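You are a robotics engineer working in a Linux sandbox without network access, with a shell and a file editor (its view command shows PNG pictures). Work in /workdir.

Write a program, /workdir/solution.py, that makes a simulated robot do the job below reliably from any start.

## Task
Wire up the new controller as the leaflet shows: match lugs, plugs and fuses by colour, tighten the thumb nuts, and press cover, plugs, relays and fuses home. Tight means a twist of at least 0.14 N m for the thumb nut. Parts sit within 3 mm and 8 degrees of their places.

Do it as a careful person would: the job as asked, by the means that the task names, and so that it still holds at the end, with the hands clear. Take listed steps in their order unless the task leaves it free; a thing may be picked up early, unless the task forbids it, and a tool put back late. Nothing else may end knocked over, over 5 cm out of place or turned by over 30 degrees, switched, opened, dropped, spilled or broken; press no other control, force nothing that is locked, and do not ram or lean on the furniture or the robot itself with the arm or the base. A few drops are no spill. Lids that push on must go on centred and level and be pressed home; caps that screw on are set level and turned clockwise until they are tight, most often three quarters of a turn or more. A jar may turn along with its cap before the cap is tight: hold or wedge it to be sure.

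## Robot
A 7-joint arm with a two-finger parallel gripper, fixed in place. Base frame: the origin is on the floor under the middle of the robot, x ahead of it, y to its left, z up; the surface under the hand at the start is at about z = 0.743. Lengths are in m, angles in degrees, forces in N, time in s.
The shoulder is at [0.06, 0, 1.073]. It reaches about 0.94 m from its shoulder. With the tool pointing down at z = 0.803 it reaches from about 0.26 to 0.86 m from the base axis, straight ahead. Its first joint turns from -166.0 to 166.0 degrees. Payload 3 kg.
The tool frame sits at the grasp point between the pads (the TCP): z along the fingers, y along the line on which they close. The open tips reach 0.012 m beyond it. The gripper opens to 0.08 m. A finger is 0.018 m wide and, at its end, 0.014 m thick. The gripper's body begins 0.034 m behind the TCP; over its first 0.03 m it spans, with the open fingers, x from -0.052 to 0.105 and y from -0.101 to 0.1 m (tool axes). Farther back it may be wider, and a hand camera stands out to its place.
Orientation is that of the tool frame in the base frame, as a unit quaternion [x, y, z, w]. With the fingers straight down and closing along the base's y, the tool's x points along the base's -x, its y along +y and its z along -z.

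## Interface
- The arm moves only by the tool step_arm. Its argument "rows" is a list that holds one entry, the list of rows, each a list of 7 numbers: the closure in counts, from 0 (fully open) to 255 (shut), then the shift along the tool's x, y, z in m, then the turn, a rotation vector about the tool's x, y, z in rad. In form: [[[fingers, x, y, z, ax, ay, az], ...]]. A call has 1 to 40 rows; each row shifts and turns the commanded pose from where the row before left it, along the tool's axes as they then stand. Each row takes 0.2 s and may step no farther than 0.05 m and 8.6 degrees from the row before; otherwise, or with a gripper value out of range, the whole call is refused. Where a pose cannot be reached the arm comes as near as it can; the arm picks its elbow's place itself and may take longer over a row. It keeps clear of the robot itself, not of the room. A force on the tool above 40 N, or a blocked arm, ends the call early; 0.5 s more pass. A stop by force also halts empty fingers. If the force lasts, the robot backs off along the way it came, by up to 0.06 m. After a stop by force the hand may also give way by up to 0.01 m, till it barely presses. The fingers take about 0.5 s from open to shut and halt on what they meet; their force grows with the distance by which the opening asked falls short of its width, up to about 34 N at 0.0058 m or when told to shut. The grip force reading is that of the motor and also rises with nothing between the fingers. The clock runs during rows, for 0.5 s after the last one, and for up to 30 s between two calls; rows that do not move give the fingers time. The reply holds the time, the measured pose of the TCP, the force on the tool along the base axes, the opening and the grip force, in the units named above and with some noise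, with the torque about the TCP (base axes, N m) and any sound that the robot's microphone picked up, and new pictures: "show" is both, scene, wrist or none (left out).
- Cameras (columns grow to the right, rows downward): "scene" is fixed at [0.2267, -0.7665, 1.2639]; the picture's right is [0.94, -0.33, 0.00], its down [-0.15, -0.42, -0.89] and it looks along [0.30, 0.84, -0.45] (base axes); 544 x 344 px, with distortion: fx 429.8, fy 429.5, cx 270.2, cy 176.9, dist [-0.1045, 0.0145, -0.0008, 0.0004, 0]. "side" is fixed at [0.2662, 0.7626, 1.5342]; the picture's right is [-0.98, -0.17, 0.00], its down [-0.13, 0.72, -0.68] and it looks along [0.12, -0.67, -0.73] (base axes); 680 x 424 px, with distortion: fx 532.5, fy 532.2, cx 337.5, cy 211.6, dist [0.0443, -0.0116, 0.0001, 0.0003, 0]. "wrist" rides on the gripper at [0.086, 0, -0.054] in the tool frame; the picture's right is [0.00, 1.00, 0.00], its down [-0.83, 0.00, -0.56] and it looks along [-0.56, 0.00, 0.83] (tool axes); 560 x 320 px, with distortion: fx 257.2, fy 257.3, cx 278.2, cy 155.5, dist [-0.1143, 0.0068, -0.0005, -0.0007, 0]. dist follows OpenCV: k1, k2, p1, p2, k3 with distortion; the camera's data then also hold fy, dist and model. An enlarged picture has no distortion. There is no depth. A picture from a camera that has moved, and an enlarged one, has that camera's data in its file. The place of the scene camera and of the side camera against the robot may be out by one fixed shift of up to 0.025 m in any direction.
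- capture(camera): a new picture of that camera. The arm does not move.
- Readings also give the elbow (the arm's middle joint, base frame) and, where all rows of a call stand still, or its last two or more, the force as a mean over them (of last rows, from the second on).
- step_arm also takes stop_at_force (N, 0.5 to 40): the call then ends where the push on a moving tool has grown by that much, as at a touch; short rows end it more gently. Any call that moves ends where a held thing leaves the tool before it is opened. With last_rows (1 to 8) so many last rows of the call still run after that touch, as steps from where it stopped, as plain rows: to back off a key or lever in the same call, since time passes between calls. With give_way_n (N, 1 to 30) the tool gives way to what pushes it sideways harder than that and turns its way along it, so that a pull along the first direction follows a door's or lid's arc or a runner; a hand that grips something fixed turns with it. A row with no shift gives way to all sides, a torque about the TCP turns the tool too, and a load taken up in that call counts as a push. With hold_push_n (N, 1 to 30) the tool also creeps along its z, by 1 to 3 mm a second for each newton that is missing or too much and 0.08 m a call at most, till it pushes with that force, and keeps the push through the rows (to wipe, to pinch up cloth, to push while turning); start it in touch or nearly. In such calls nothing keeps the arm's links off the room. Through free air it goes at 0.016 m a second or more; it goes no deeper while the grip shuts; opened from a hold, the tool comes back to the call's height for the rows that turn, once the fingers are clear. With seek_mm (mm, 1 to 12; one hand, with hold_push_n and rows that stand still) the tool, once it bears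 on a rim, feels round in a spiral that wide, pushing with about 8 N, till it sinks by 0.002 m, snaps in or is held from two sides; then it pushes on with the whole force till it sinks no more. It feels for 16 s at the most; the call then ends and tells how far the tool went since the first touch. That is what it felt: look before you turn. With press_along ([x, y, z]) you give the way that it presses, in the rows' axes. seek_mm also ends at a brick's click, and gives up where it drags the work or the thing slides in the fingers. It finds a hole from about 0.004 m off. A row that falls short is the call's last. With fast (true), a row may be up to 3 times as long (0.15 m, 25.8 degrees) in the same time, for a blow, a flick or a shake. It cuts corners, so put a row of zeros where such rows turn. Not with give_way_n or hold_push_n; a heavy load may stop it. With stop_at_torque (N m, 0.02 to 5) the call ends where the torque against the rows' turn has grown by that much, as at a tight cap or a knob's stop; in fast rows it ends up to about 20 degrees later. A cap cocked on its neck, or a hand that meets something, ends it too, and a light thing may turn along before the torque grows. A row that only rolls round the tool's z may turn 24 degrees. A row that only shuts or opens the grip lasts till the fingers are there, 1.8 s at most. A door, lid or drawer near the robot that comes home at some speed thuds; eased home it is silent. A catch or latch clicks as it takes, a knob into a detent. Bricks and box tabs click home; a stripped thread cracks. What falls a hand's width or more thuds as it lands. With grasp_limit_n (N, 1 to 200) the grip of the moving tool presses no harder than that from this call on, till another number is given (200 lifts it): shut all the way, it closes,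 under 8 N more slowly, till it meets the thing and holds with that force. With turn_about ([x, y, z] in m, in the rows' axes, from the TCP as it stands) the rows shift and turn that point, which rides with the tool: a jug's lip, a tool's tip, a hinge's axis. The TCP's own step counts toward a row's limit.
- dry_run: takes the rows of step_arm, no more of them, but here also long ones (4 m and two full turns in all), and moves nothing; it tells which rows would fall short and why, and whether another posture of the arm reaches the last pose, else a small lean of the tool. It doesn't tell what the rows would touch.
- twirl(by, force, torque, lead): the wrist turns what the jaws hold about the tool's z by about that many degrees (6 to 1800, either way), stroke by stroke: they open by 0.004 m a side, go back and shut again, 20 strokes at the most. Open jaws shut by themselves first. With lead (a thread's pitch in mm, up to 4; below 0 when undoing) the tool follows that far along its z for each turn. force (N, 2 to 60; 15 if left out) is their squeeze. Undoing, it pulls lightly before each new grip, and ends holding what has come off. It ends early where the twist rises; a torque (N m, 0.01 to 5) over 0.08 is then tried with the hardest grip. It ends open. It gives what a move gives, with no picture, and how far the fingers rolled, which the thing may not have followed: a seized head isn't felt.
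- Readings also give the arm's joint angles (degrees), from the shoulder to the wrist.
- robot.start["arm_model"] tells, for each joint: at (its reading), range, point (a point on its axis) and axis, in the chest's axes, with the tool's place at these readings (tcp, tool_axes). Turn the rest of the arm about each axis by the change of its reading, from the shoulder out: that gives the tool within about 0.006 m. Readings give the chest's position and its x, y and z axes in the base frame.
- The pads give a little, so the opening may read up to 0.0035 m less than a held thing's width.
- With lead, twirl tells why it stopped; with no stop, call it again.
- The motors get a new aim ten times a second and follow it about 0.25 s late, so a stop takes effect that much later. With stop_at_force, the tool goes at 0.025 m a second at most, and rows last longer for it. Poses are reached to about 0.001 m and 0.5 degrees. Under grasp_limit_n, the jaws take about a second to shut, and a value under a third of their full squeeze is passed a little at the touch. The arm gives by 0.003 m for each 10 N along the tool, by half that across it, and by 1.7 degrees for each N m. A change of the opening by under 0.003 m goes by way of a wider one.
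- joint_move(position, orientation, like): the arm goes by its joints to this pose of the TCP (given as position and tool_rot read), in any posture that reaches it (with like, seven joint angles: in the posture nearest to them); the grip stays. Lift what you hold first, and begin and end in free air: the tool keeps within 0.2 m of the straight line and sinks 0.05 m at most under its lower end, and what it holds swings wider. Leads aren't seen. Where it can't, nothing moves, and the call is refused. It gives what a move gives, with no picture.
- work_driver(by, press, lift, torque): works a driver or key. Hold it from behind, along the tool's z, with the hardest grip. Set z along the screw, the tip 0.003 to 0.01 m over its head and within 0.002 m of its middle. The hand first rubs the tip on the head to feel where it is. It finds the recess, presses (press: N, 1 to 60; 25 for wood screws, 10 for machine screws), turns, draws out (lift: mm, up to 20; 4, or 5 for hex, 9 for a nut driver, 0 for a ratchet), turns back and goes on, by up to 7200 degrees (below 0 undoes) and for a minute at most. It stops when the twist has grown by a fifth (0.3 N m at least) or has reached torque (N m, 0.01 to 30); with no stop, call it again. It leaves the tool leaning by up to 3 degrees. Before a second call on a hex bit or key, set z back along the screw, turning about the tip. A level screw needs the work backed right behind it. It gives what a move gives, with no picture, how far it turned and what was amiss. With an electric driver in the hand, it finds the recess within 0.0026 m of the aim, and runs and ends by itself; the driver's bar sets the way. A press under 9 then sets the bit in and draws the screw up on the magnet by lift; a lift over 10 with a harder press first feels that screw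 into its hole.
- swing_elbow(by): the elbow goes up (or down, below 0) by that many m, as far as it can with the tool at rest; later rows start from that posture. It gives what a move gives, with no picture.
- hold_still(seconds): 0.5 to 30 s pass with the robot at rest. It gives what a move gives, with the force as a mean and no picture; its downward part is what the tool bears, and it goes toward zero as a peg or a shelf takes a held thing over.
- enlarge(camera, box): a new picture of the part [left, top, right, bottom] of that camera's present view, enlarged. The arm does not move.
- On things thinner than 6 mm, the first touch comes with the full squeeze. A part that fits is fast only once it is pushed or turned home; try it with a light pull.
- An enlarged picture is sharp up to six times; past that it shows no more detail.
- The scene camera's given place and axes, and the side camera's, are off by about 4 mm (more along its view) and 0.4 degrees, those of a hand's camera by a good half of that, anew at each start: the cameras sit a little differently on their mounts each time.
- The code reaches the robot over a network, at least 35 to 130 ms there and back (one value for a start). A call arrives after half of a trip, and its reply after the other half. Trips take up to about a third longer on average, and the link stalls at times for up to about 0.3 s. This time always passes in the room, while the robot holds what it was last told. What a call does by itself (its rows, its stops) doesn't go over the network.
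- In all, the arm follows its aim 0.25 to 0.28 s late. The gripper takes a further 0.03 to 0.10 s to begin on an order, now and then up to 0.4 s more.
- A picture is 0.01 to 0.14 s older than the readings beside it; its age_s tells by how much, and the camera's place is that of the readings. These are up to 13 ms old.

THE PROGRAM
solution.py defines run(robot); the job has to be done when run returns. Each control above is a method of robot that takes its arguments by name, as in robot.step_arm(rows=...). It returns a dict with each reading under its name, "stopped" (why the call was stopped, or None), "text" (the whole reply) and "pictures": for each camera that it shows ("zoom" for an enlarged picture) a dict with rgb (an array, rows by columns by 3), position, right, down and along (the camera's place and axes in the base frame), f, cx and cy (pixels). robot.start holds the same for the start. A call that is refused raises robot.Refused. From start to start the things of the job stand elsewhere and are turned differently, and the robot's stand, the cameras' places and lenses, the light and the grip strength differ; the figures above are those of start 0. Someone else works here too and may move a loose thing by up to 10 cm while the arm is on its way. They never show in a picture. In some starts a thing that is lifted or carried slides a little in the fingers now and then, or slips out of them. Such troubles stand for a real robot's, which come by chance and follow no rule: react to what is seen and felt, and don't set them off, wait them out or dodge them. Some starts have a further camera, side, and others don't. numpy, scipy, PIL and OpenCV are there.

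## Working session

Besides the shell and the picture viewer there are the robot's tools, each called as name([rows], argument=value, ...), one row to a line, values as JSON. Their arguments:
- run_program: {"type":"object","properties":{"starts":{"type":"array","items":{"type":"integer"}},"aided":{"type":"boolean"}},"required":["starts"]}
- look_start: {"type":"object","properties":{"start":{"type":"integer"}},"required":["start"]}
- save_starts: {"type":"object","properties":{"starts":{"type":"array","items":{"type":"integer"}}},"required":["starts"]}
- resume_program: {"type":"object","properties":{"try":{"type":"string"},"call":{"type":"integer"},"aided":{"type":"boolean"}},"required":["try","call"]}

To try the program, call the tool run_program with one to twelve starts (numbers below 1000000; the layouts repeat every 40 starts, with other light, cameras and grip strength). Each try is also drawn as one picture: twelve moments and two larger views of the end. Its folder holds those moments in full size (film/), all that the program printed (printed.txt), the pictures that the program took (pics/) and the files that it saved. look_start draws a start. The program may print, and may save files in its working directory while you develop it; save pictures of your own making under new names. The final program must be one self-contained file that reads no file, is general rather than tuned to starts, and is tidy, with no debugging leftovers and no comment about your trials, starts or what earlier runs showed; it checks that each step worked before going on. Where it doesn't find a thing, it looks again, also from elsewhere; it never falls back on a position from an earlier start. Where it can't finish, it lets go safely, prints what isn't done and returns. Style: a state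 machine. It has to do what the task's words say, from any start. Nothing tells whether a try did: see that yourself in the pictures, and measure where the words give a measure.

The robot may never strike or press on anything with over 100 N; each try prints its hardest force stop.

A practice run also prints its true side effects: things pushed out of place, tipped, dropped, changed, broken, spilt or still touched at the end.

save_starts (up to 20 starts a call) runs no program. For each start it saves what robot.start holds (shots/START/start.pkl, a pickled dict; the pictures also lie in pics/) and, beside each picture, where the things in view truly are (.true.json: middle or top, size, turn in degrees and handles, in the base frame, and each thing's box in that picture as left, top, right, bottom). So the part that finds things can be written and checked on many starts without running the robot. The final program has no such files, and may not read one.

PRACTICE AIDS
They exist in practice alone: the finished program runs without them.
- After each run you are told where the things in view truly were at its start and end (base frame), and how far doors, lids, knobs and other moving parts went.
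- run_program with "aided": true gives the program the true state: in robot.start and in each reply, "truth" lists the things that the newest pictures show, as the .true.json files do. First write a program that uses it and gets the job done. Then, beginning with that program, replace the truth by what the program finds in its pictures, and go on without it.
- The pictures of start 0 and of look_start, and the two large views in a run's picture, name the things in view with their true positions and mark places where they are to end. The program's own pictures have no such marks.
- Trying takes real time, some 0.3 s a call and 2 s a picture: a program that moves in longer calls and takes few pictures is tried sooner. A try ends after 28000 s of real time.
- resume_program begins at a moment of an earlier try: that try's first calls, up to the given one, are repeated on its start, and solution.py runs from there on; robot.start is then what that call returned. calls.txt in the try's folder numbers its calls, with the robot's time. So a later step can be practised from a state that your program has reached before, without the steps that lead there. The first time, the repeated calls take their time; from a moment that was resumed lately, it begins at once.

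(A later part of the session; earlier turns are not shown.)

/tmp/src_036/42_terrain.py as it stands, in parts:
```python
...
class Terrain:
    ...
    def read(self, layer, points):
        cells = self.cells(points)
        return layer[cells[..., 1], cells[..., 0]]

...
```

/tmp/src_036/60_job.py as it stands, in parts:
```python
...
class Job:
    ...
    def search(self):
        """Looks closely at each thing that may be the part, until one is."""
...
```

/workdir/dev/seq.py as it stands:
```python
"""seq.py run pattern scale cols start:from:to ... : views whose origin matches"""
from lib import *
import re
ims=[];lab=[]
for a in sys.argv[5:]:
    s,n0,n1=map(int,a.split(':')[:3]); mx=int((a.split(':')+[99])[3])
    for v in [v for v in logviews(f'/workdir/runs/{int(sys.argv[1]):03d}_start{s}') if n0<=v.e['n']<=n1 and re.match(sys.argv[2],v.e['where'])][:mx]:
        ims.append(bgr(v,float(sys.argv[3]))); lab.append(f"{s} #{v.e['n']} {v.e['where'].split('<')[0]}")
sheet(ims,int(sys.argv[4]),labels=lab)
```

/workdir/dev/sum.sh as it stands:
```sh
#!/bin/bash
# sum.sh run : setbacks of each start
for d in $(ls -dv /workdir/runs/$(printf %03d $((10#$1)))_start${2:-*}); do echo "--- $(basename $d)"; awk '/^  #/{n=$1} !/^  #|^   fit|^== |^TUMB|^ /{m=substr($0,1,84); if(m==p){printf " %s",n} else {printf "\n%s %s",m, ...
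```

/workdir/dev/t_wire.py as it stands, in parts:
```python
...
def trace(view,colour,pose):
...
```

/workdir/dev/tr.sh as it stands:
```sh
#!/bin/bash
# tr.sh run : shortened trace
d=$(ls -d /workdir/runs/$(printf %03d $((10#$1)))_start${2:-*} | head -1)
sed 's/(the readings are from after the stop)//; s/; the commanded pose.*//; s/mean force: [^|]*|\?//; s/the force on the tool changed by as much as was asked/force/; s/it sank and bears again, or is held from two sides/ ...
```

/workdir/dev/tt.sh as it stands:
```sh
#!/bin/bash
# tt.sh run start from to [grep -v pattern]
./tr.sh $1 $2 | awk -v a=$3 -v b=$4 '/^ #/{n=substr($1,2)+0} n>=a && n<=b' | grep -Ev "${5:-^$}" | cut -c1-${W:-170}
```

```bash
cd /workdir/dev; python seq.py 36 '.' 0.55 4 159:612:615:1 162:730:950:23; W=170 ./tt.sh 36 162 745 950 'view|let_go|settle|look_around|recover' | head -110
```

```text
 #745 t1336 touch<reach_down p[-16.3 46.1 51.9] y75 l2 d[0.3 0.3 0.4] F[0.8 -0.2 -0.6] w53.5/0 
 #746 t1342 grasp<pick_up p[-15.7 46.1 53. ] y75 l2 d[0.8 0.3 1.5] F[-0.5 -0.4 4.5] w44.9/7 
 #747 t1343 grasp<pick_up p[-15.3 45.4 54. ] y75 l2 d[1.3 -0.4 2.5] F[-1.5 -1.5 7.9] w41.7/14 
 #748 t1344 grasp<pick_up p[-14.8 45.3 55.8] y75 l2 d[1.8 -0.4 4.3] F[-1.7 -4.3 15.7] w37.3/31 
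cover: the fingers do not hold it as planned
== search cover (after call 753, cpu 111)
 fit lying_pose q0.66 at[-39.7 -21.2 23.6] x[-0.29 -0.96 0. ] z[0. 0. 1.]
== plan cover (after call 761, cpu 112)
 route none
== drag cover (after call 761, cpu 113)
 #762 t1367 travel<drag p[-39.4 -18.9 60.2] y-0 l1 d[0. 0. 0.] F[-1.1 -0.5 3.9] w0.2/1 stop 12: the force on the tool passed its limit at 40 N 
cover: stop 12: the force on the tool passed its limit at 40 N 
== search cover (after call 766, cpu 114)
 fit lying_pose q0.18 at[80.9 -679.3 21.2] x[-0.01 1. 0. ] z[-0.01 -0. 1. ]
 fit lying_pose q0.43 at[-79.2 149.9 24. ] x[-0.99 0.12 -0. ] z[-0. -0. 1.]
cover: it is nowhere to be seen
== search cover (after call 804, cpu 115)
 fit lying_pose q0.45 at[-16.3 43.2 24. ] x[-0.3 -0.96 0. ] z[-0. 0. 1.]
 fit lying_pose q0.68 at[-18.8 45.6 31.5] x[0.27 0.96 -0.02] z[0.01 0.02 1. ]
== plan cover (after call 812, cpu 117)
 route cost 5.0 w44/53 y74 l1 m38 -> seat y90 l0 m27 coil None
== approach cover (after call 812, cpu 117)
 #813 t1431 travel<approach p[-13.4 70.3 87.3] y75 l1 d[-1.4 0.6 0.1] F[-0.8 0.3 0.6] w53.4/0 
 fit approach q0.76 at[-19.2 45.1 34.3] moved[-0.4 -0.5 2.9 6.1 -1.8 -0.5]
 fit approach q0.68 at[-18.6 46.3 35.2] moved[0.6 1.1 0.8 0.8 0.3 0.2]
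== plan cover (after call 814, cpu 117)
 route cost 4.1 w44/53 y74 l-6 m38 -> seat y90 l-0 m27 coil None
== approach cover (after call 814, cpu 117)
 #815 t1433 travel<approach p[-12.7 70.2 89.2] y74 l6 d[-1. 0. 1.4] F[0.4 -0.2 0.5] w53.4/0 
 fit approach q0.88 at[-18.8 45.9 36.6] moved[-0.2 -0.3 1.4 0.6 -0.3 -0. ]
 fit approach q0.73 at[-18.6 46.1 36.7] moved[0.2 0.2 0. -0. 0.6 0.1]
== pick_up cover (after call 816, cpu 117)
 #820 t1438 touch<reach_down p[-11.3 70.7 38.6] y74 l6 d[0.6 0.7 -0.7] F[-0.1 1.2 -0.3] w53.4/0 
 #821 t1440 grasp<pick_up p[-12. 71.1 38.2] y74 l6 d[-0.1 1.1 -1.1] F[-0.7 0.1 0.1] w35.8/6 
 #822 t1442 grasp<pick_up p[-12.5 71.2 37.9] y74 l6 d[-0.7 1.2 -1.4] F[-2.5 1.5 -0.1] w32.7/14 
 #823 t1443 grasp<pick_up p[-12.2 69.4 38.3] y74 l6 d[-0.4 -0.6 -1. ] F[-3.3 -0.2 0.3] w28.4/30 
cover: the fingers do not hold it as planned
== search cover (after call 828, cpu 117)
 fit lying_pose q0.76 at[-90.8 84.2 30.6] x[-0.18 -0.98 -0. ] z[0.03 -0.01 1. ]
== plan cover (after call 831, cpu 119)
 route cost 2.8 w44/54 y80 l-0 m16 -> seat y90 l0 m27 coil None
== approach cover (after call 831, cpu 119)
 #832 t1458 travel<approach p[-89. 85.3 85.6] y80 l0 d[1.8 1. 0.4] F[-0.3 -0.1 0.5] w53.8/0 
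 fit approach q0.51 at[-91.3 84. 30.2] moved[-0.5 -0.1 -0.3 -0.9 0.4 -0.3]
 fit approach q0.64 at[-91.5 82.9 31.8] moved[-0.2 -1.1 1.6 -0.1 1.3 -0.1]
== pick_up cover (after call 833, cpu 119)
 #837 t1462 touch<reach_down p[-91.4 82.8 36.2] y80 l0 d[0.1 -0.1 -0.2] F[0. -0.7 0. ] w53.8/0 
 #838 t1466 grasp<pick_up p[-91.4 82.5 36.3] y80 l0 d[0.1 -0.4 -0.1] F[0.1 0.2 -0.1] w0.0/24 
 #839 t1467 grasp<pick_up p[-91.4 82.5 36.3] y80 l0 d[0.1 -0.4 -0.1] F[-0.1 0. -0. ] w0.0/23 
 #840 t1468 grasp<pick_up p[-91.4 82.5 36.3] y80 l0 d[0.1 -0.4 -0.1] F[-0.1 -0. 0.2] w0.0/24 
cover: the fingers do not hold it as planned
== search cover (after call 844, cpu 119)
 fit lying_pose q0.83 at[-98.1 83.7 21.6] x[-0.21 -0.98 -0.01] z[-0.02 -0.01 1. ]
== plan cover (after call 847, cpu 121)
== drag cover (after call 847, cpu 121)
 #848 t1480 travel<drag p[-95.7 79.7 47.3] y-0 l0 d[2.4 -1.1 -0. ] F[-0.2 0.4 -0.5] w0.0/24 
 #849 t1482 touch<drag p[-97.2 81.2 29.8] y0 l0 d[0.9 0.4 0.5] F[-0.2 0.1 -0.1] w0.0/24 
 #850 t1485 drag p[-85.6 110.9 15.3] y-0 l0 d[0. 0. 0.] F[-1.6 -3.1 9.3] w0.0/24 
cover: there was no room to grip it
== search cover (after call 854, cpu 121)
 fit lying_pose q0.79 at[-95.4 90.8 21.8] x[-0.22 -0.98 -0.01] z[-0.02 -0.01 1. ]
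== plan cover (after call 857, cpu 122)
 route cost 4.0 w44/53 y77 l-1 m21 -> seat y90 l0 m27 coil None
== approach cover (after call 857, cpu 122)
 #858 t1497 travel<approach p[-89.7 116. 69.1] y78 l1 d[0.2 0.8 -3. ] F[-0.5 0.2 -0.8] w52.9/0 
 fit approach q0.90 at[-93.4 92. 18.7] moved[2. 1.2 -3.1 0.5 -1.5 -0.1]
 fit approach q0.79 at[-93.4 93.6 17.1] moved[0. 1.6 -1.5 -0.7 -0.7 0. ]
== plan cover (after call 859, cpu 122)
 route cost 4.3 w44/54 y77 l-1 m22 -> seat y90 l0 m27 coil None
== approach cover (after call 859, cpu 123)
 #860 t1499 travel<approach p[-90. 116.1 65.7] y77 l1 d[-2.1 -1.8 -1.9] F[-0.2 -0.2 -0.3] w53.8/0 
 fit approach q0.92 at[-93.6 92. 17.7] moved[-0.2 -1.6 0.6 -0.2 0.3 0. ]
 fit approach q0.84 at[-93.7 92.1 17.5] moved[-0. 0.1 -0.3 -0.1 -0.3 0. ]
== pick_up cover (after call 861, cpu 123)
 #865 t1504 touch<reach_down p[-86.7 116.8 18.2] y77 l1 d[1.5 0.3 0.3] F[-0.2 0.1 0.4] w53.8/0 
 #866 t1506 grasp<pick_up p[-87.1 116.9 18.2] y77 l1 d[1.1 0.4 0.3] F[-0.3 0.3 0.3] w44.1/7 
 #867 t1507 grasp<pick_up p[-87.1 116.9 18.2] y77 l1 d[1.1 0.4 0.3] F[-0.1 0.2 0.3] w44.1/15 
 #868 t1508 grasp<pick_up p[-87.1 117. 18.2] y77 l1 d[1.1 0.5 0.3] F[-0.1 -0. -0. ] w43.5/30 
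 #869 t1510 pick_up p[-87.6 114.9 47.5] y77 l1 d[0.5 -1.6 -0.4] F[-0.4 -0.1 -1. ] w43.5/30 
 #870 t1513 travel<carry p[0.8 26. 65.8] y90 l0 d[0.7 0.2 -0.1] F[0.8 -0.1 -0.8] w43.5/30 
 fit pose_in_hand q0.80 at[0.7 -11.3 64.4] x[0.02 1. -0.03] z[-0.05 0.03 1. ]
== put_in cover (after call 871, cpu 123)
 #875 t1533 press<seek p[1.1 23.6 57.9] y90 l1 d[0. 0. 0.] F[-0.4 0. 7.4] w43.5/30 went: [0.0024, -0.0012, -0.0001]
 #879 t1552 press<seek p[2.1 26.3 57.4] y91 l0 d[0. 0. 0.] F[-0.5 -0.1 7.5] w43.3/30 went: [0.002, 0.0019, -0.0001]
 #883 t1571 press<seek p[2.2 25. 57.1] y91 l1 d[0. 0. 0.] F[-0.3 0.1 7.4] w43.3/30 went: [0.0025, 0.0014, -0.0003]
cover: it does not go in
 #885 t1574 travel<carry p[-0.3 25.6 62.5] y89 l0 d[-0.2 -0.3 -3.7] F[0.2 0.1 0. ] w43.3/30 
 fit pose_in_hand q0.75 at[-0.7 -6.4 61.5] x[0.03 1. -0.04] z[-0.03 0.04 1. ]
== put_in cover (after call 886, cpu 124)
 #889 t1594 press<seek p[0.4 23.6 56.8] y91 l1 d[0. 0. 0.] F[-0.3 -0.1 7.5] w43.3/29 went: [0.0014, -0.0015, -0.0002]
 #893 t1613 press<seek p[2.4 26.1 56.8] y89 l1 d[0. 0. 0.] F[-0.4 -0.2 7.5] w43.3/30 went: [0.002, 0.0022, -0.0002]
 #897 t1632 press<seek p[2.6 25.5 56.6] y90 l0 d[0. 0. 0.] F[-0.3 -0.1 7.4] w43.3/29 went: [0.0019, 0.0019, -0.0001]
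cover: it does not go in
== put_back cover (after call 898, cpu 125)
 #899 t1636 travel<carry p[-87.9 115.8 36.4] y78 l1 d[0.2 -1.4 -3.2] F[-0.1 -0.6 -0.7] w43.3/29 
 fit pose_in_hand q0.86 at[-94.4 85. 36.7] x[0.21 0.98 0.02] z[0.01 -0.02 1. ]
== set_down cover (after call 900, cpu 126)
 #903 t1641 touch<set_down p[-87.9 118.6 18. ] y77 l1 d[0. 0. 0.] F[-0.4 0.6 0.8] w43.3/30 stop 6: force
== search cover (after call 905, cpu 126)
 fit lying_pose q0.84 at[-95.5 97.2 21.8] x[0.22 0.98 0.01] z[-0.02 -0.01 1. ]
== plan cover (after call 908, cpu 128)
 route cost 6.4 w44/53 y77 l19 m35 -> seat y90 l20 m32 coil None
== approach cover (after call 908, cpu 128)
 #909 t1652 travel<approach p[-91.5 121.3 72.1] y77 l19 d[-1.6 -1.3 0.3] F[-0.6 0.3 0.1] w53.4/0 
 fit approach q0.84 at[-93.8 97. 19. ] moved[1.6 -0.2 -2.8 0.6 -0.1 0. ]
 fit approach q0.81 at[-94.4 95.3 17.5] moved[-0.6 -1.7 -1.5 -0.4 -0.7 0. ]
== plan cover (after call 910, cpu 128)
 route cost 6.5 w44/53 y77 l19 m34 -> seat y90 l20 m32 coil None
== approach cover (after call 910, cpu 128)
 #911 t1654 travel<approach p[-91. 119.8 67.9] y77 l19 d[-2.3 -0.9 0.2] F[-0.1 -0.8 -0.1] w53.4/0 
```

View /tmp/m.png

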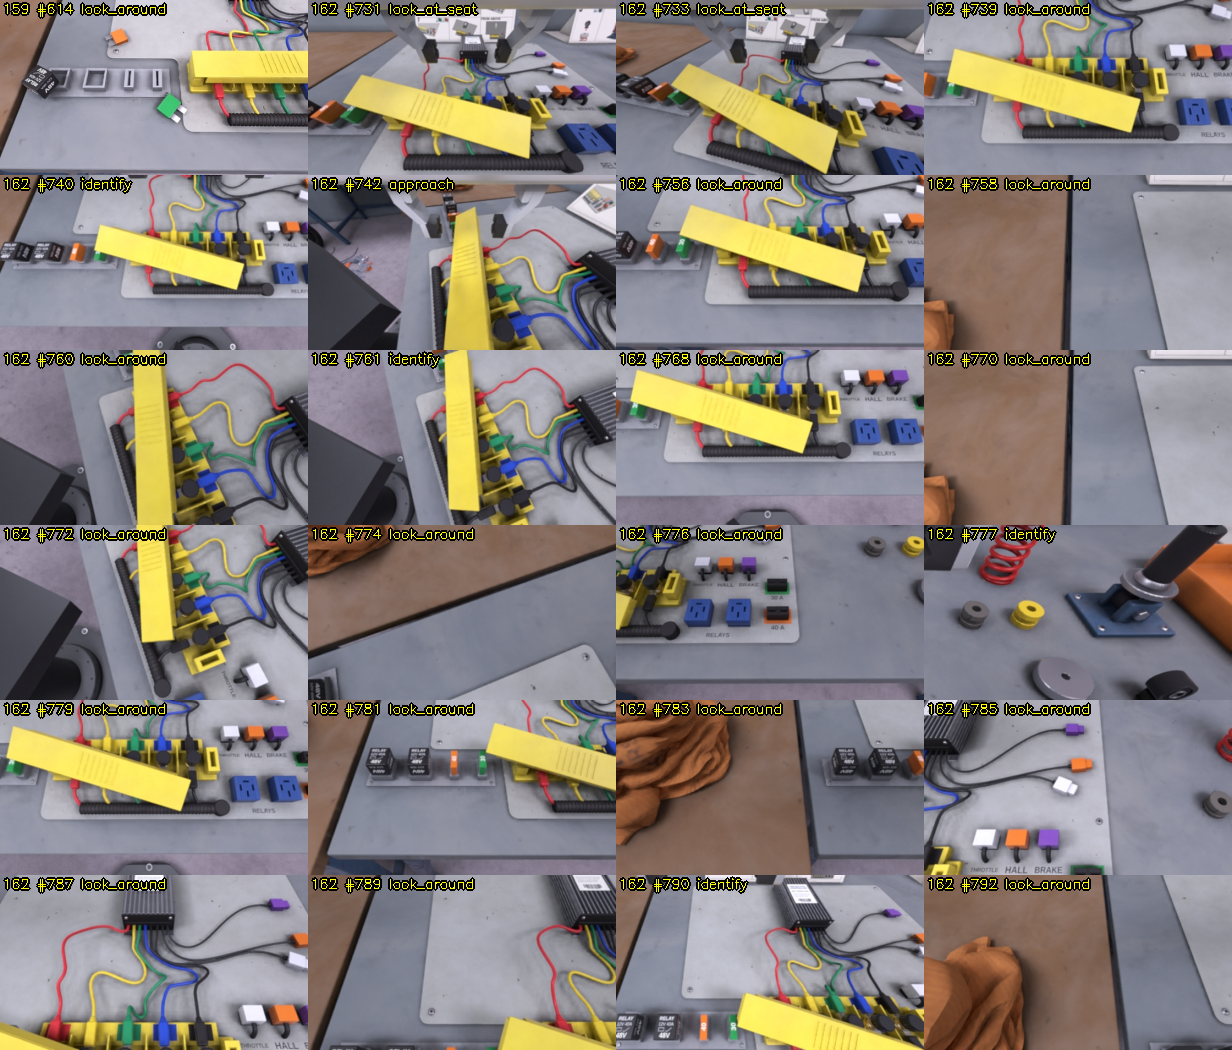

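```bash
cd /workdir/dev; python seq.py 36 '.' 0.75 3 162:856:912:9 160:1016:1060:6; W=170 ./tt.sh 36 160 1008 1090 'view|let_go|settle|look_around|recover|grasp|held_back' | head -50; sed -n 20,40p ../src/16_parts.py; cat ../src/20_view.py | sed -n 60,177p
```

```text
SKIPPED thumb nut on the red stud
== search cover (after call 1008, cpu 89)
 fit lying_pose q0.87 at[175.9 330.2 21.6] x[1. -0.02 0. ] z[-0. 0. 1.]
== plan cover (after call 1012, cpu 91)
 route cost 1.3 w44/53 y-1 l-0 m59 -> seat y90 l0 m25 coil None
== approach cover (after call 1012, cpu 91)
 #1013 t1454 travel<unwind p[97.2 234.8 196.6] y34 l0 d[0.7 0.3 0.7] F[-0.5 -0.2 0.2] w60.4/0 
 #1014 t1458 unwind<approach p[96.9 233.8 225.8] y35 l0 d[0. 0. 0.] F[0.5 -0.2 0.2] w60.4/0 
 #1015 t1460 travel<approach p[175.4 330.5 70.7] y-1 l0 d[-0.5 0.3 -0.9] F[0.4 -0.4 -0.1] w53.4/0 
 fit approach q0.91 at[175.9 329.9 20.6] moved[0. -0.3 -1. 0.1 0. -0. ]
 fit approach q0.89 at[175.9 330. 20.5] moved[0. 0.1 -0.1 -0.9 0. 0. ]
== pick_up cover (after call 1016, cpu 91)
 #1019 t1464 touch<reach_down p[174.6 329.7 20.8] y-1 l0 d[-1.2 -0.4 0.3] F[0.6 0.9 0.6] w53.4/0 
 #1023 t1469 pick_up p[174.3 330. 50.6] y-1 l0 d[-1.5 -0.1 0.1] F[0.4 -0.3 -1.5] w43.8/26 
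 #1024 t1475 travel<carry p[-0.2 -1.6 64.9] y90 l0 d[-0.2 -0.4 -1. ] F[-0.4 1.1 -0.3] w43.8/26 
 fit pose_in_hand q0.99 at[-0.1 -0.4 64.4] x[0. 1. -0.01] z[-0. 0.01 1. ]
== put_in cover (after call 1025, cpu 92)
 #1028 t1488 press<seek p[-3.1 -0. 52.4] y90 l3 d[0. 0. 0.] F[-0.1 -0. 9.5] w43.6/26 went: [-0.0024, 0.0014, -0.0062] | stop 8: sank
 #1031 t1507 press<seek p[2.9 0.2 51.3] y90 l0 d[0. 0. 0.] F[-0.8 0.5 7.1] w43.6/26 went: [0.0022, 0.0015, -0.0005]
 #1034 t1526 press<seek p[3. -0. 51.4] y90 l0 d[0. 0. 0.] F[-0.7 0.4 7.2] w43.6/25 went: [0.0022, 0.0009, -0.0003]
cover: it does not go in
 #1036 t1530 travel<carry p[1.4 -3.2 64.5] y90 l1 d[1.5 -2. -1.6] F[0.6 0.3 -1.1] w43.6/26 
 fit pose_in_hand q0.89 at[1.5 -0.9 64.7] x[0. 0.99 -0.12] z[0. 0.12 0.99]
== put_in cover (after call 1037, cpu 92)
 #1041 t1550 press<seek p[-2.2 -2.3 51.2] y90 l8 d[0. 0. 0.] F[0.7 0.2 7.9] w43.4/26 went: [-0.0018, -0.0004, -0.0039]
 #1042 t1552 press<install p[-2.1 -2.2 50.9] y90 l7 d[0. 0. 0.] F[1.8 0.4 25.8] w43.4/26 
 #1046 t1573 press<seek p[3.1 -2.5 51.2] y91 l7 d[0. 0. 0.] F[-0.4 0.5 7.3] w43.4/25 went: [0.0032, -0.0006, -0.0003]
cover: it does not go in
== put_back cover (after call 1047, cpu 93)
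 #1048 t1580 travel<carry p[179.7 326.4 38.1] y-2 l7 d[6.1 -3.7 -3.9] F[0.2 0.6 -0.6] w43.4/26 
 #1049 t1581 travel<carry p[172.7 330.3 41.3] y-2 l8 d[-0.8 0.1 -0.7] F[0.8 0.4 -0.4] w43.4/26 
 fit pose_in_hand q0.87 at[176. 330.2 41.7] x[0.99 -0.03 -0.11] z[0.11 -0. 0.99]
== set_down cover (after call 1050, cpu 93)
 #1053 t1585 touch<set_down p[172.7 330.5 19.5] y-1 l14 d[0.1 0.4 0.7] F[0.4 -0.7 2.9] w43.4/26 
== search cover (after call 1055, cpu 94)
 #1059 t1591 look<identify p[109.4 330.9 238.2] y0 l3 d[-1.1 0.9 2.1] F[0.2 -0.1 0.3] w51.7/0 
 fit lying_pose q1.00 at[200.1 329.9 21.1] x[1. -0.02 0. ] z[-0. -0. 1.]
== plan cover (after call 1060, cpu 95)
 route cost 1.3 w44/53 y-1 l-0 m56 -> seat y90 l0 m25 coil None
== approach cover (after call 1060, cpu 95)
 #1061 t1594 travel<approach p[200.5 330.3 71. ] y-1 l0 d[0.4 0.4 -0.1] F[-0.6 0.2 0.5] w52.6/0 
 fit approach q1.00 at[199.9 329.8 20.6] moved[-0.2 -0.2 -0.5 0.1 -0.1 -0.1]
 fit approach q1.00 at[200.5 329.9 20.6] moved[0.6 0.1 -0. -0.3 0.1 0. ]
== pick_up cover (after call 1062, cpu 95)
 #1064 t1598 touch<reach_down p[199.5 330.8 20.1] y-1 l0 d[-1. 0.9 -0.5] F[0.5 0.2 0.7] w52.6/0 
 #1068 t1603 pick_up p[200.4 329.7 49.6] y-1 l0 d[-0. -0.2 -1. ] F[0.5 0.3 -1.1] w43.6/26 
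 #1069 t1609 travel<carry p[0.1 -1.2 65.2] y90 l0 d[0.1 -0.2 -0.1] F[-0.8 -0.4 -0.1] w43.6/26 
 #1071 t1610 look<pose_in_hand p[0.1 -1.2 65.2] y90 l0 d[0.1 -0.2 -0.1] F[-0.1 -0.3 -0.4] w43.6/25 
 #1073 t1611 look<pose_in_hand p[0. -1.2 65.2] y90 l0 d[0. -0.2 -0.1] F[0.2 0.3 -0.5] w43.6/26 
 fit pose_in_hand q1.00 at[0.1 -0.5 65.2] x[-0. 1. -0.] z[0. 0. 1.]

# Cover: origin in the middle of its top, x along it.
COVER = Shape([box(242, 44, (-2.5, 0), bevel=0.8), box(202, 42, (-17, -2.5), traced=False)]
              + [box(16, 36, (-17, -2.5), at=(x, 0, 0), traced=False) for x in (-113, 113)]
              + [box(5, 22, (-24, -17), at=(x, 0, 0), traced=False) for x in (-113, 113)], spacing=2.5)

# Relay: origin in the middle of the case, pins down, x towards the pin that stands crosswise.
RELAY = Shape([box(30.4, 28.2, (-11.6, 14.6), bevel=0.5), box(30.2, 28.0, (-14.2, -11.6)),
               box(0.8, 6.3, (-24.8, -14), at=(8.6, 0, 0))]
              + [box(6.3, 0.8, (-24.8, -14), at=p) for p in ((-8.6, 0, 0), (0, 8.6, 0), (0, -8.6, 0))])
RELAY_FACES = [Face(14.6 * Z, X, (28, 28), [(7.5, 12.2, 10, 0.5), (1.2, 5, 10, 0.25), (-5.3, -1.2, 9, 0.2), (-12.4, -6.9, 7, 0.55)]),
               Face(-14.2 * Z, X, (28, 28))] + [Face(middle, Z, (28, 28), [(6, 10.2, 9.5, 0.2), (-6.4, 0.9, 8.6, 0.45)])
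                                                for middle in (15.2 * X, -15.2 * X, 14.1 * Y, -14.1 * Y)]

# Fuse: origin in the middle of the body, blades down, x along its width.
FUSE = Shape([box(28.8, 7.9, (-11, 9.3), bevel=0.8), box(29.4, 8.7, (9.3, 11), bevel=0.5)]
             + [box(8, 0.8, (-23, -11), at=(x, 0, 0)) for x in (-8, 8)], spacing=0.9)
FUSE_FACES = [Face(11 * Z, Y, (28, 8), [(-3, 3, 4.7, 0.55)]), Face(-11 * Z, Y, (28, 8))]
    def rays(self, pixels):
        flat = (np.asarray(pixels, float) - self.centre) / (self.f * self.mount.scale)
        return unit(np.concatenate([flat, np.ones_like(flat[..., :1])], axis=-1) @ self.pose[:3, :3].T)

    def at_height(self, pixels, z):
        rays = self.rays(pixels)
        return self.eye + rays * (z - self.eye[2]) / rays[..., 2:]

    def pixels_per_mm(self, point):
        return self.f / norm(self.eye - point)

    def sample(self, pixels, image=None):
        pixels = np.asarray(pixels, np.float32)
        return cv2.remap(self.rgb if image is None else image, pixels[..., 0], pixels[..., 1],
                         cv2.INTER_LINEAR, borderMode=cv2.BORDER_REPLICATE)


class EdgeMatch:
    """The picture's edges that lie nearest to those of a shape, within a reach in pixels."""

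    def __init__(self, view, shape, pose, reach, screens=()):
        self.view = view
        facing = shape.facing(view, pose)
        self.index, self.most = shape.visible(view, pose, screens, facing), len(facing)
        self.points = shape.points[self.index]
        pixels = view.project(apply(pose, self.points))
        along = unit(view.project(apply(pose, self.points + 0.1 * shape.tangents[self.index])) - pixels)
        self.normals = along[:, ::-1] * (1, -1)
        self.found, self.weight = pixels, np.zeros(len(pixels))
        if not len(pixels):
            return
        step = max(0.5, reach / 16)
        offsets = np.arange(-reach - 3 * step, reach + 3.5 * step, step)
        line = pixels[:, None] + offsets[:, None] * self.normals[:, None]
        profile = np.sqrt(np.mean([view.sample(line + s * along[:, None]) for s in (-2, -1, 0, 1, 2)], axis=0) + 8)
        slope = np.linalg.norm(profile[:, 4:] + profile[:, 3:-1] - profile[:, 1:-3] - profile[:, :-4], axis=2)
        offsets = offsets[3:-3]
        left, middle, right = slope[:, :-2], slope[:, 1:-1], slope[:, 2:]
        score = np.sqrt(middle) * (middle >= left) * (middle > right) * np.exp(-0.8 * (offsets / reach) ** 2)
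        best = (np.arange(len(pixels)), score.argmax(axis=1))
        bend = np.maximum(2 * middle[best] - left[best] - right[best], 1e-6)
        offset = offsets[best[1]] + step * np.clip(0.5 * (right[best] - left[best]) / bend, -0.5, 0.5)
        self.found = pixels + offset[:, None] * self.normals
        self.weight = np.clip((middle[best] - 0.5) / 2.0, 0, 1) * (score[best] > 0)

    def errors(self, pose):
        return ((self.view.project(apply(pose, self.points)) - self.found) * self.normals).sum(axis=1)


def robust_step(errors, count, weight, spread, prior=None):
    """Least squares with outliers over `count` small changes. prior(change) gives further, plain errors."""
    def linear(function):
        base = function(np.zeros(count))
        return base, np.column_stack([(function(0.01 * e) - base) / 0.01 for e in np.eye(count)])

    base, slope = linear(errors)
    held, held_slope = linear(prior or (lambda change: 0.01 * change))
    change = np.zeros(count)
    for width in (4, 2.5, 1.5, 1, 1):
        w = weight / (1 + ((base + slope @ change) / (width * spread)) ** 2) ** 2 / (4 * spread ** 2)
        change = -np.linalg.solve((slope.T * w) @ slope + held_slope.T @ held_slope + 1e-6 * np.eye(count),
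                                  (slope.T * w) @ base + held_slope.T @ held)
    return change


def agreement(matches, pose, within, least=0.0):
    """The share of the visible edge points at which the pictures have an edge within so many millimetres.

    It is lower if less than the share `least` of the shape is in sight.
    """
    good = [(np.abs(m.errors(pose)) < max(1.0, within * m.view.pixels_per_mm(pose[:3, 3]))) & (m.weight > 0.15)
            for m in matches]
    return sum(g.sum() for g in good) / max(sum(map(len, good)), least * sum(m.most for m in matches), 30)


FAR_REACHES = (3.0, 2.0, 1.4, 0.9, 0.6)
LOOSE_SLACK = (2, 2, 2, 5, 5, 5)


def fit(shape, guess, views, slack, reaches=(2.0, 1.4, 0.9, 0.6, 0.45), pivot=None, screens=()):
    """Moves the shape from the guess until its edges lie on those of the views. Gives pose and agreement.

    slack: how far the guess may be off, along and about the axes of the pivot, or those of the board.
    """
    pivot = shift(guess[:3, 3]) if pivot is None else pivot
    offset, matches = np.zeros(6), []

    def moved(change):
        return pivot @ twist(offset + change) @ inverse(pivot) @ guess

    for reach in reaches:
        pose = moved(0)
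        pixels = [max(2.0, reach * view.pixels_per_mm(pose[:3, 3])) for view in views]
        matches = [EdgeMatch(view, shape, pose, r, screens) for view, r in zip(views, pixels)]
        offset = offset + robust_step(lambda c: np.concatenate([m.errors(moved(c)) for m in matches]), 6,
                                      np.concatenate([m.weight for m in matches]), max(pixels) / 4,
                                      lambda c: (offset + c) / slack)
    return moved(0), agreement(matches, moved(0), 0.25, 0.55)


def likeliest(shape, poses, view, screens=()):
    """Of some poses close to each other, the one in which most of the shape's edges meet an edge of the view."""
    poses = np.asarray(poses)
    index = shape.visible(view, poses[len(poses) // 2], screens)
    if len(index) < 10:
        return poses[len(poses) // 2]
    pixels, ahead = (view.project(points @ poses[:, :3, :3].transpose(0, 2, 1) + poses[:, None, :3, 3])
                     for points in (shape.points[index], shape.points[index] + 0.1 * shape.tangents[index]))
    normals = unit(ahead - pixels)[..., ::-1] * (1, -1)
    image = np.sqrt(cv2.GaussianBlur(view.rgb, (0, 0), 1.0) + 8)
    inner, outer = (view.sample(pixels + side * normals, image) for side in (-1.5, 1.5))
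    return poses[np.minimum(np.linalg.norm(inner - outer, axis=2), 2.0).mean(axis=1).argmax()]


def slides(view, reach):
    """Shifts across the view, by up to `reach` either way."""
    steps = np.linspace(-reach, reach, 31)
    return np.array([shift(view.pose[:3, :3] @ step) for step in grid(steps, steps, [0])])
```

View /tmp/m.png

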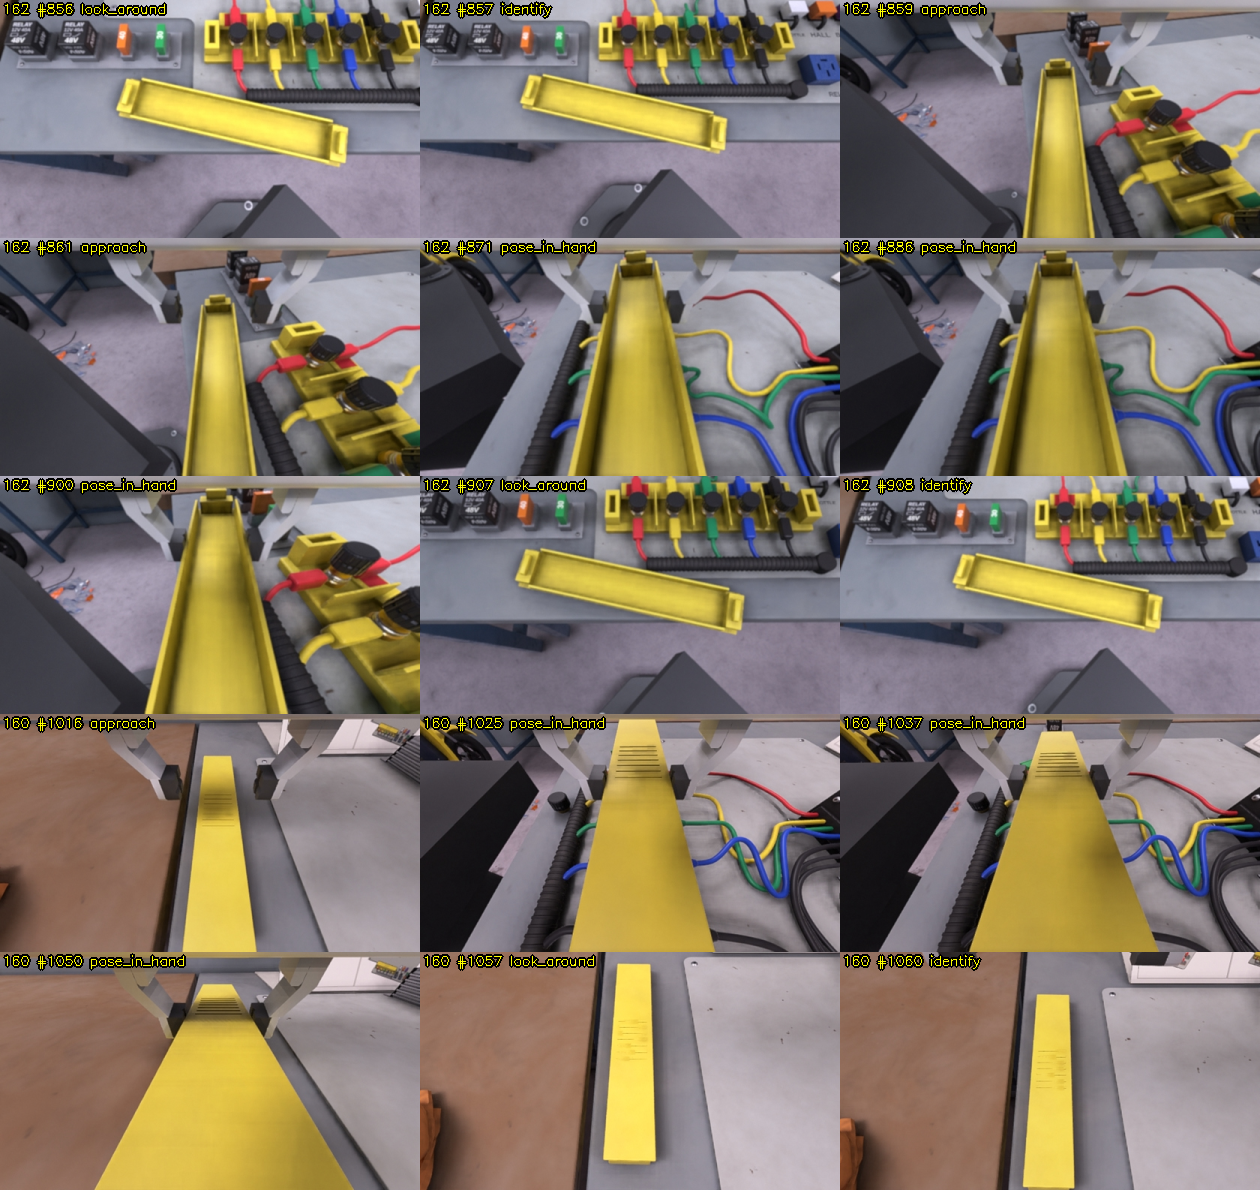

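```bash
cd /workdir/runs; for d in $(ls -dv 0[23]*_start*); do [ -f $d/trace.txt ] || continue; grep -B1 -E "^[a-z].*left the tool" $d/trace.txt | grep -v '^--' | sed 's/; the commanded.*//; s/ d\[[^]]*\]//; s/ F\[[^]]*\]//; s/  */ /g; s/stopped in row/row/; s/the held thing left the tool//' | paste - - | sed "s/^/$d /" | cut -c1-170; done; for r in 022 023 024 025 026 027 028 029 030 031 032 036; do echo -n "$r:$(ls -d ${r}_* 2>/dev/null | wc -l) "; done
```

```text
021_start40  #311 t527 travel<carry p[-54.3 242.5 74.6] y200 l0 w0.0/17 row 9: 	thumb nut on the green stud: row 9: 
021_start46  #1102 t1873 pick_up p[-35.3 191.7 45. ] y-5 l14 w0.0/21 row 3: 	green fuse: row 3: 
021_start46  #1125 t1930 pick_up p[-34.2 191.8 49.1] y177 l17 w0.0/21 row 3: 	green fuse: row 3: 
021_start46  #1152 t1987 pick_up p[-29.3 190.4 49.6] y-3 l28 w0.0/21 row 3: 	green fuse: row 3: 
021_start46  #1170 t2022 pick_up p[-31.8 190. 55.2] y-2 l13 w0.0/21 row 3: 	green fuse: row 3: 
021_start46  #1189 t2062 pick_up p[-29.6 190.6 56.8] y179 l11 w0.1/21 row 3: 	green fuse: row 3: 
021_start49  #456 t725 travel<carry p[-27.3 117.9 75.5] y-9 l0 w0.1/15 row 14: 	thumb nut on the yellow stud: row 14: 
021_start51  #38 t73 travel<carry p[ 55.3 -29.7 50. ] y85 l9 w0.0/27 row 29: 	black lug: row 29: 
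022_start86  #197 t378 pick_up p[-35.1 191.8 54. ] y175 l13 w0.1/25 row 3: 	green fuse: row 3: 
022_start86  #215 t416 pick_up p[-34.5 192.4 51.9] y-3 l20 w0.2/25 row 3: 	green fuse: row 3: 
026_start86  #203 t382 pick_up p[-35.5 191.7 46.9] y175 l14 w0.0/25 row 3: 	green fuse: row 3: 
026_start86  #227 t439 pick_up p[-42.9 192.8 51.7] y-3 l19 w0.0/25 row 3: 	green fuse: row 3: 
028_start143  #186 t323 travel<carry p[-40.8 31.6 74.2] y6 l1 w0.0/29 row 16: 	thumb nut on the black stud: row 16: 
028_start143  #520 t923 settle<start_thread p[ 1.6 83.6 65.1] y183 l2 w0.0/29 row 1: 	thumb nut on the red stud: row 1: 
028_start144  #716 t1359 travel<carry p[ 94.6 169.3 99.2] y69 l2 w0.3/22 row 14: 	green fuse: row 14: 
028_start145  #1019 t1934 travel<carry p[80.2 55.9 99.9] y49 l44 w0.0/16 row 12: 	orange fuse: row 12: 
028_start146  #47 t76 travel<carry p[91.3 17.2 50.3] y-61 l0 w0.0/19 row 5: 	blue lug: row 5: 
028_start146  #683 t1267 travel<carry p[152.5 110.9 100.3] y1 l47 w0.4/19 row 9: 	green fuse: row 9: 
029_start156  #777 t1432 travel<carry p[120.4 189.1 35.8] y-60 l0 w0.0/24 heard: thud | row 24: 	green fuse: row 24: 
036_start157  #426 t762 travel<start_thread p[ 2. 1.1 67.2] y170 l2 w0.1/29 row 2: 	thumb nut on the green stud: row 2: 
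036_start159  #608 t1080 travel<carry p[-12.3 173.9 100.3] y0 l1 w0.0/32 heard: thud, thud | row 8: 	relay 1: row 8: 
036_start162  #725 t1312 travel<carry p[ 1.4 -0.5 91.5] y90 l0 w0.0/22 row 22: 	cover: row 22: 
036_start178  #908 t1500 travel<carry p[-10.4 257.7 101.2] y90 l1 w0.0/27 row 7: 	relay 1: row 7: 
036_start190  #77 t138 pick_up p[101.1 140.4 45. ] y-99 l1 w0.2/17 row 3: 	blue lug: row 3: 
022:12 023:1 024:1 025:1 026:1 027:1 028:12 029:12 030:12 031:1 032:10 036:12 
```

```bash
cd /workdir/dev; ./sum.sh 36 167 | cut -c1-150; W=170 ./tt.sh 36 167 12 75 'view|let_go|settle|look_around|recover|grasp|held_back|fit approach' | head -60; python seq.py 36 'look_around|identify|approach|pose_in' 0.55 4 167:12:120:16
```

```text
--- 036_start167
black lug: the blue lug is in the way #20
blue lug: the fingers do not hold it as planned #31
black lug: the blue lug is in the way #40
blue lug: there was no room to grip it #56
black lug: stopped in row 10: the force on the tool changed by as much as was asked; #77
black lug: stopped in row 8: the force on the tool changed by as much as was asked;  #136
black lug: the fingers meet something beside it #170 #209
black lug: there was no room to grip it #231
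black lug: stopped in row 6: the force on the tool changed by as much as was asked;  #259 #294
black lug: stopped in row 14: the force on the tool changed by as much as was asked; #317
black lug: it is nowhere to be seen #341
black lug: stopped in row 3: the force on the tool passed its limit at 55 N (the rea #343
black lug: it is nowhere to be seen #361
black lug: stopped in row 3: the force on the tool passed its limit at 54 N (the rea #363
SKIPPED black lug #363
blue lug: it is nowhere to be seen #389
blue lug: it is no longer where it was seen #413
blue lug: the fingers do not hold it as planned #448
blue lug: it is no longer where it was seen #495 #510
blue lug: the fingers meet something beside it #536
blue lug: there was no room to grip it #552
green lug: the ring does not go over the stud #629
nut green: it is no longer where it was seen #810
cover: it does not go in #1086 #1101
The controller is wired up. #1344
 #13 t18 look<locate_board p[5.2 -184.3 109.8] y90 l0 d[0.2 -0.5 -0.3] F[-0.1 -0.2 -0.2] w80.1/0 
 #15 t20 travel<locate_board p[-3.7 153.2 100.8] y105 l30 d[-0.2 0.5 0.9] F[-0.4 0.1 0.5] w80.1/0 
== search black lug (after call 16, cpu 2)
 fit lying_pose q0.00 at[346.5 -86.9 5.5] x[0.95 -0.31 0. ] z[0. 0. 1.]
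 fit lying_pose q0.42 at[362.2 -157. 5. ] moved[-0.5 -0.1 -0. 0. 1.3 -0.7]
 fit lying_pose q0.00 at[346.5 -86.9 5.5] x[0.95 -0.31 0. ] z[0. 0. 1.]
 fit lying_pose q0.44 at[104.1 44. 5.5] x[1. -0.04 -0. ] z[0. -0.02 1. ]
 fit lying_pose q0.72 at[104.1 44.2 5.8] moved[-0.2 0.1 0.4 -0.1 2.1 -0.4]
 fit lying_pose q0.72 at[104.1 44.2 5.8] x[-0.99 -0.07 -0.15] z[-0.15 -0.02 0.99]
black lug: the blue lug is in the way
== search blue lug (after call 20, cpu 5)
 fit lying_pose q0.75 at[59.4 62.8 5.7] x[0.11 0.99 0.03] z[0.04 -0.03 1. ]
== plan blue lug (after call 23, cpu 7)
 route cost 22.0 w11/37 y-51 l14 m53 -> [86. 173. 6.] y-68 l0 m37 coil 96
== approach blue lug (after call 23, cpu 7)
 #24 t32 travel<approach p[61.8 63.4 69.7] y-52 l14 d[0.2 -1. -0.5] F[0.2 -0.2 0.6] w37.6/0 
== pick_up blue lug (after call 25, cpu 7)
 #28 t36 touch<reach_down p[61.6 63.6 20.4] y-52 l14 d[0. -0.3 0.5] F[-2.1 -1.3 3.4] w36.9/0 
blue lug: the fingers do not hold it as planned
== search black lug (after call 35, cpu 7)
 fit lying_pose q0.17 at[8.3 139.2 2.5] x[-0.97 -0.26 -0. ] z[-0. 0.01 1. ]
 fit lying_pose q0.38 at[-20.2 159.6 2.6] moved[-0.3 -1.3 -0. 0.3 0.6 0.8]
 fit lying_pose q0.17 at[8.3 139.2 2.5] x[-0.97 -0.26 -0. ] z[-0. 0.01 1. ]
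 fit lying_pose q0.20 at[233.5 -204.3 5.5] x[-0.11 0.99 0.03] z[-0. -0.03 1. ]
 fit lying_pose q0.45 at[232.8 -185.4 6.1] moved[-0.4 0.5 -0.1 2.5 -1.2 2.2]
 fit lying_pose q0.20 at[233.5 -204.3 5.5] x[-0.11 0.99 0.03] z[-0. -0.03 1. ]
 fit lying_pose q0.26 at[107. 48.7 5.4] x[0.91 -0.41 -0.01] z[0.01 0.01 1. ]
 fit lying_pose q0.83 at[103.9 44.8 5.3] moved[-0.2 0. -0.1 6. 1.4 1. ]
 fit lying_pose q0.83 at[103.9 44.8 5.3] x[-0.99 -0.06 -0.09] z[-0.09 -0.01 1. ]
black lug: the blue lug is in the way
== search blue lug (after call 40, cpu 10)
 fit lying_pose q0.74 at[54.2 60.1 5.7] x[-0.03 1. 0.02] z[0.04 -0.01 1. ]
 fit any_pose_in q0.51 at[53.8 60. 5.3] x[0.02 -1. 0.02] z[-0.06 -0.02 -1. ]
 fit any_pose_in q0.51 at[53.8 60. 5.3] x[0.02 -1. 0.02] z[-0.06 -0.02 -1. ]
 fit any_pose_in q0.76 at[53.9 59.9 5. ] x[-0.03 1. 0.03] z[-0.03 0.03 -1. ]
 fit any_pose_in q0.76 at[53.9 59.9 5. ] x[-0.03 1. 0.03] z[-0.03 0.03 -1. ]
== plan blue lug (after call 53, cpu 16)
 route none
== drag blue lug (after call 53, cpu 16)
 #54 t78 travel<drag p[55.5 55.5 36.6] y-0 l0 d[1.6 -1.3 1.9] F[-1.2 0.6 0. ] w0.0/32 
 #55 t80 touch<drag p[54.2 56.8 23.5] y-0 l0 d[0. 0. 0.] F[0.6 0.3 -0.2] w0.0/32 stop 7: force
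 #56 t82 drag p[61.3 62.8 23.4] y-0 l0 d[0. 0. 0.] F[-0.4 -0.9 0.8] w0.0/0 stop 5: the force on the tool passed its limit at 40 N 
blue lug: there was no room to grip it
== search black lug (after call 60, cpu 17)
 #64 t90 look<identify p[67.6 19.5 238.3] y0 l3 d[-0.5 0.6 2.2] F[0.3 0.1 0.1] w59.6/0 
 fit lying_pose q0.46 at[110. 52.6 5.6] x[0.06 -1. -0.02] z[0. -0.02 1. ]
 fit lying_pose q0.80 at[104.5 45. 5.7] moved[-0.1 0. -0. 2.7 -0. 1.1]
 fit lying_pose q0.80 at[104.5 45. 5.7] x[-0.98 -0.06 -0.2 ] z[-0.2 -0.01 0.98]
== plan black lug (after call 65, cpu 19)
 route cost 28.7 w11/30 y-42 l-11 m38 -> [127. 89. 6.] y153 l-0 m50 coil 357
== approach black lug (after call 65, cpu 19)
 #66 t94 travel<approach p[110.6 42.6 68.8] y-41 l11 d[-0.6 0.7 -0.4] F[0.1 -1. 0.5] w30.4/0 
== plan black lug (after call 67, cpu 19)
 route cost 28.1 w11/30 y-42 l-15 m28 -> [89. 122. 6.] y223 l-10 m5 coil 357
== approach black lug (after call 67, cpu 19)
 #68 t96 travel<approach p[109.4 41.3 70.2] y-42 l16 d[-0.8 -0.3 0.6] F[-0. 0.4 -0.1] w30.4/0 
== pick_up black lug (after call 69, cpu 20)
 #72 t100 touch<reach_down p[111.4 41.5 20.1] y-42 l15 d[1.4 0. 0.5] F[0.7 -0.3 2.5] w30.4/0 
```

View /tmp/m.png

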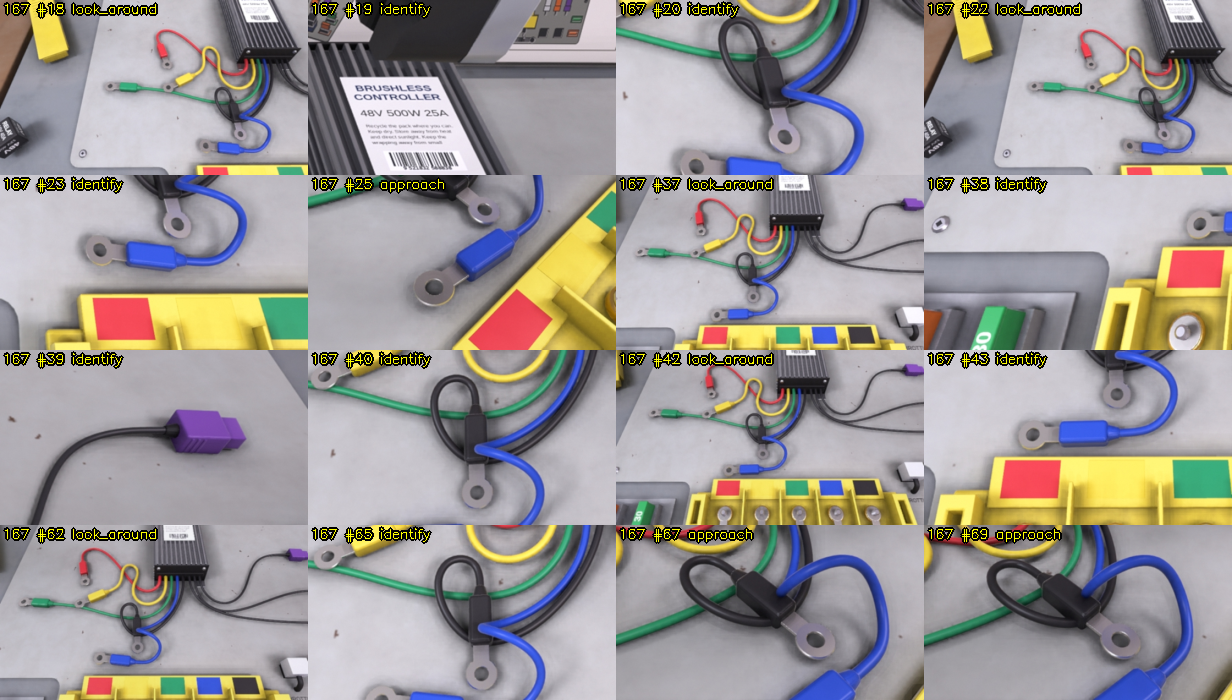

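```bash
cd /workdir/dev; cat > t_table.py <<'E'
import glob,re,collections
T=collections.defaultdict(list)
for d in sorted(glob.glob('/workdir/runs/0*_start*')):
    r,s=map(int,re.findall(r'(\d+)_start(\d+)',d)[0])
    if r<21 or r in (22,23,24,25,26,27,31,33,34,35): continue
    try: t=open(d+'/trace.txt').read()
    except: continue
    n=len(re.findall(r'^\w+ lug: (?!the \w+ lug is in)',t,re.M)); sk='X' if re.search(r'SKIPPED \w+ lug',t) else ''
    T[s%40].append(f'{r}:{n}{sk}')
for k in range(40): print(k,' '.join(T[k]),end=' | ')
E
python t_table.py; echo; for r in "21 47" "29 147" "30 87" "32 147"; do ./sum.sh $r 2>/dev/null | grep -E "^---|lug" | head -12 | cut -c1-120; done
```

```text
0 21:0 36:1 | 1 21:0 36:0 | 2 21:14 30:3 32:2X 36:1 | 3 30:0 | 4 21:0 36:0 | 5 21:2 | 6 21:0 | 7 21:9 30:3 32:5 36:22X | 8 21:0 | 9 21:3 | 10 21:0 | 11 21:3 30:3 32:3 36:0 | 12 21:0 | 13 28:0 30:0 | 14 28:0 | 15 28:0 | 16 29:0 | 17 29:4X 30:3 36:3X | 18 29:0 36:0 | 19 29:5X 30:5 32:0 | 20 28:0 | 21 28:0 | 22 29:0 | 23 28:0 30:0 | 24 28:0 | 25 28:0 30:0 | 26 28:1 | 27 28:0 | 28 28:0 32:0 | 29 29:0 30:2 32:0 | 30 29:1 30:0 32:10 36:3 | 31 28:0 32:1 | 32 29:0 | 33 29:6X 30:71X 32:9 | 34 29:0 | 35 29:0 32:0 | 36 29:1 | 37 36:0 | 38 36:3X | 39 36:0 | 
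--- 021_start47
black lug: it is nowhere to be seen #236 #450 #634 #842 #1051 #1254 #1469 #1680 #1894
Not done: black lug, blue lug, green lug, yellow lug, red lug, nut blac #1899
```

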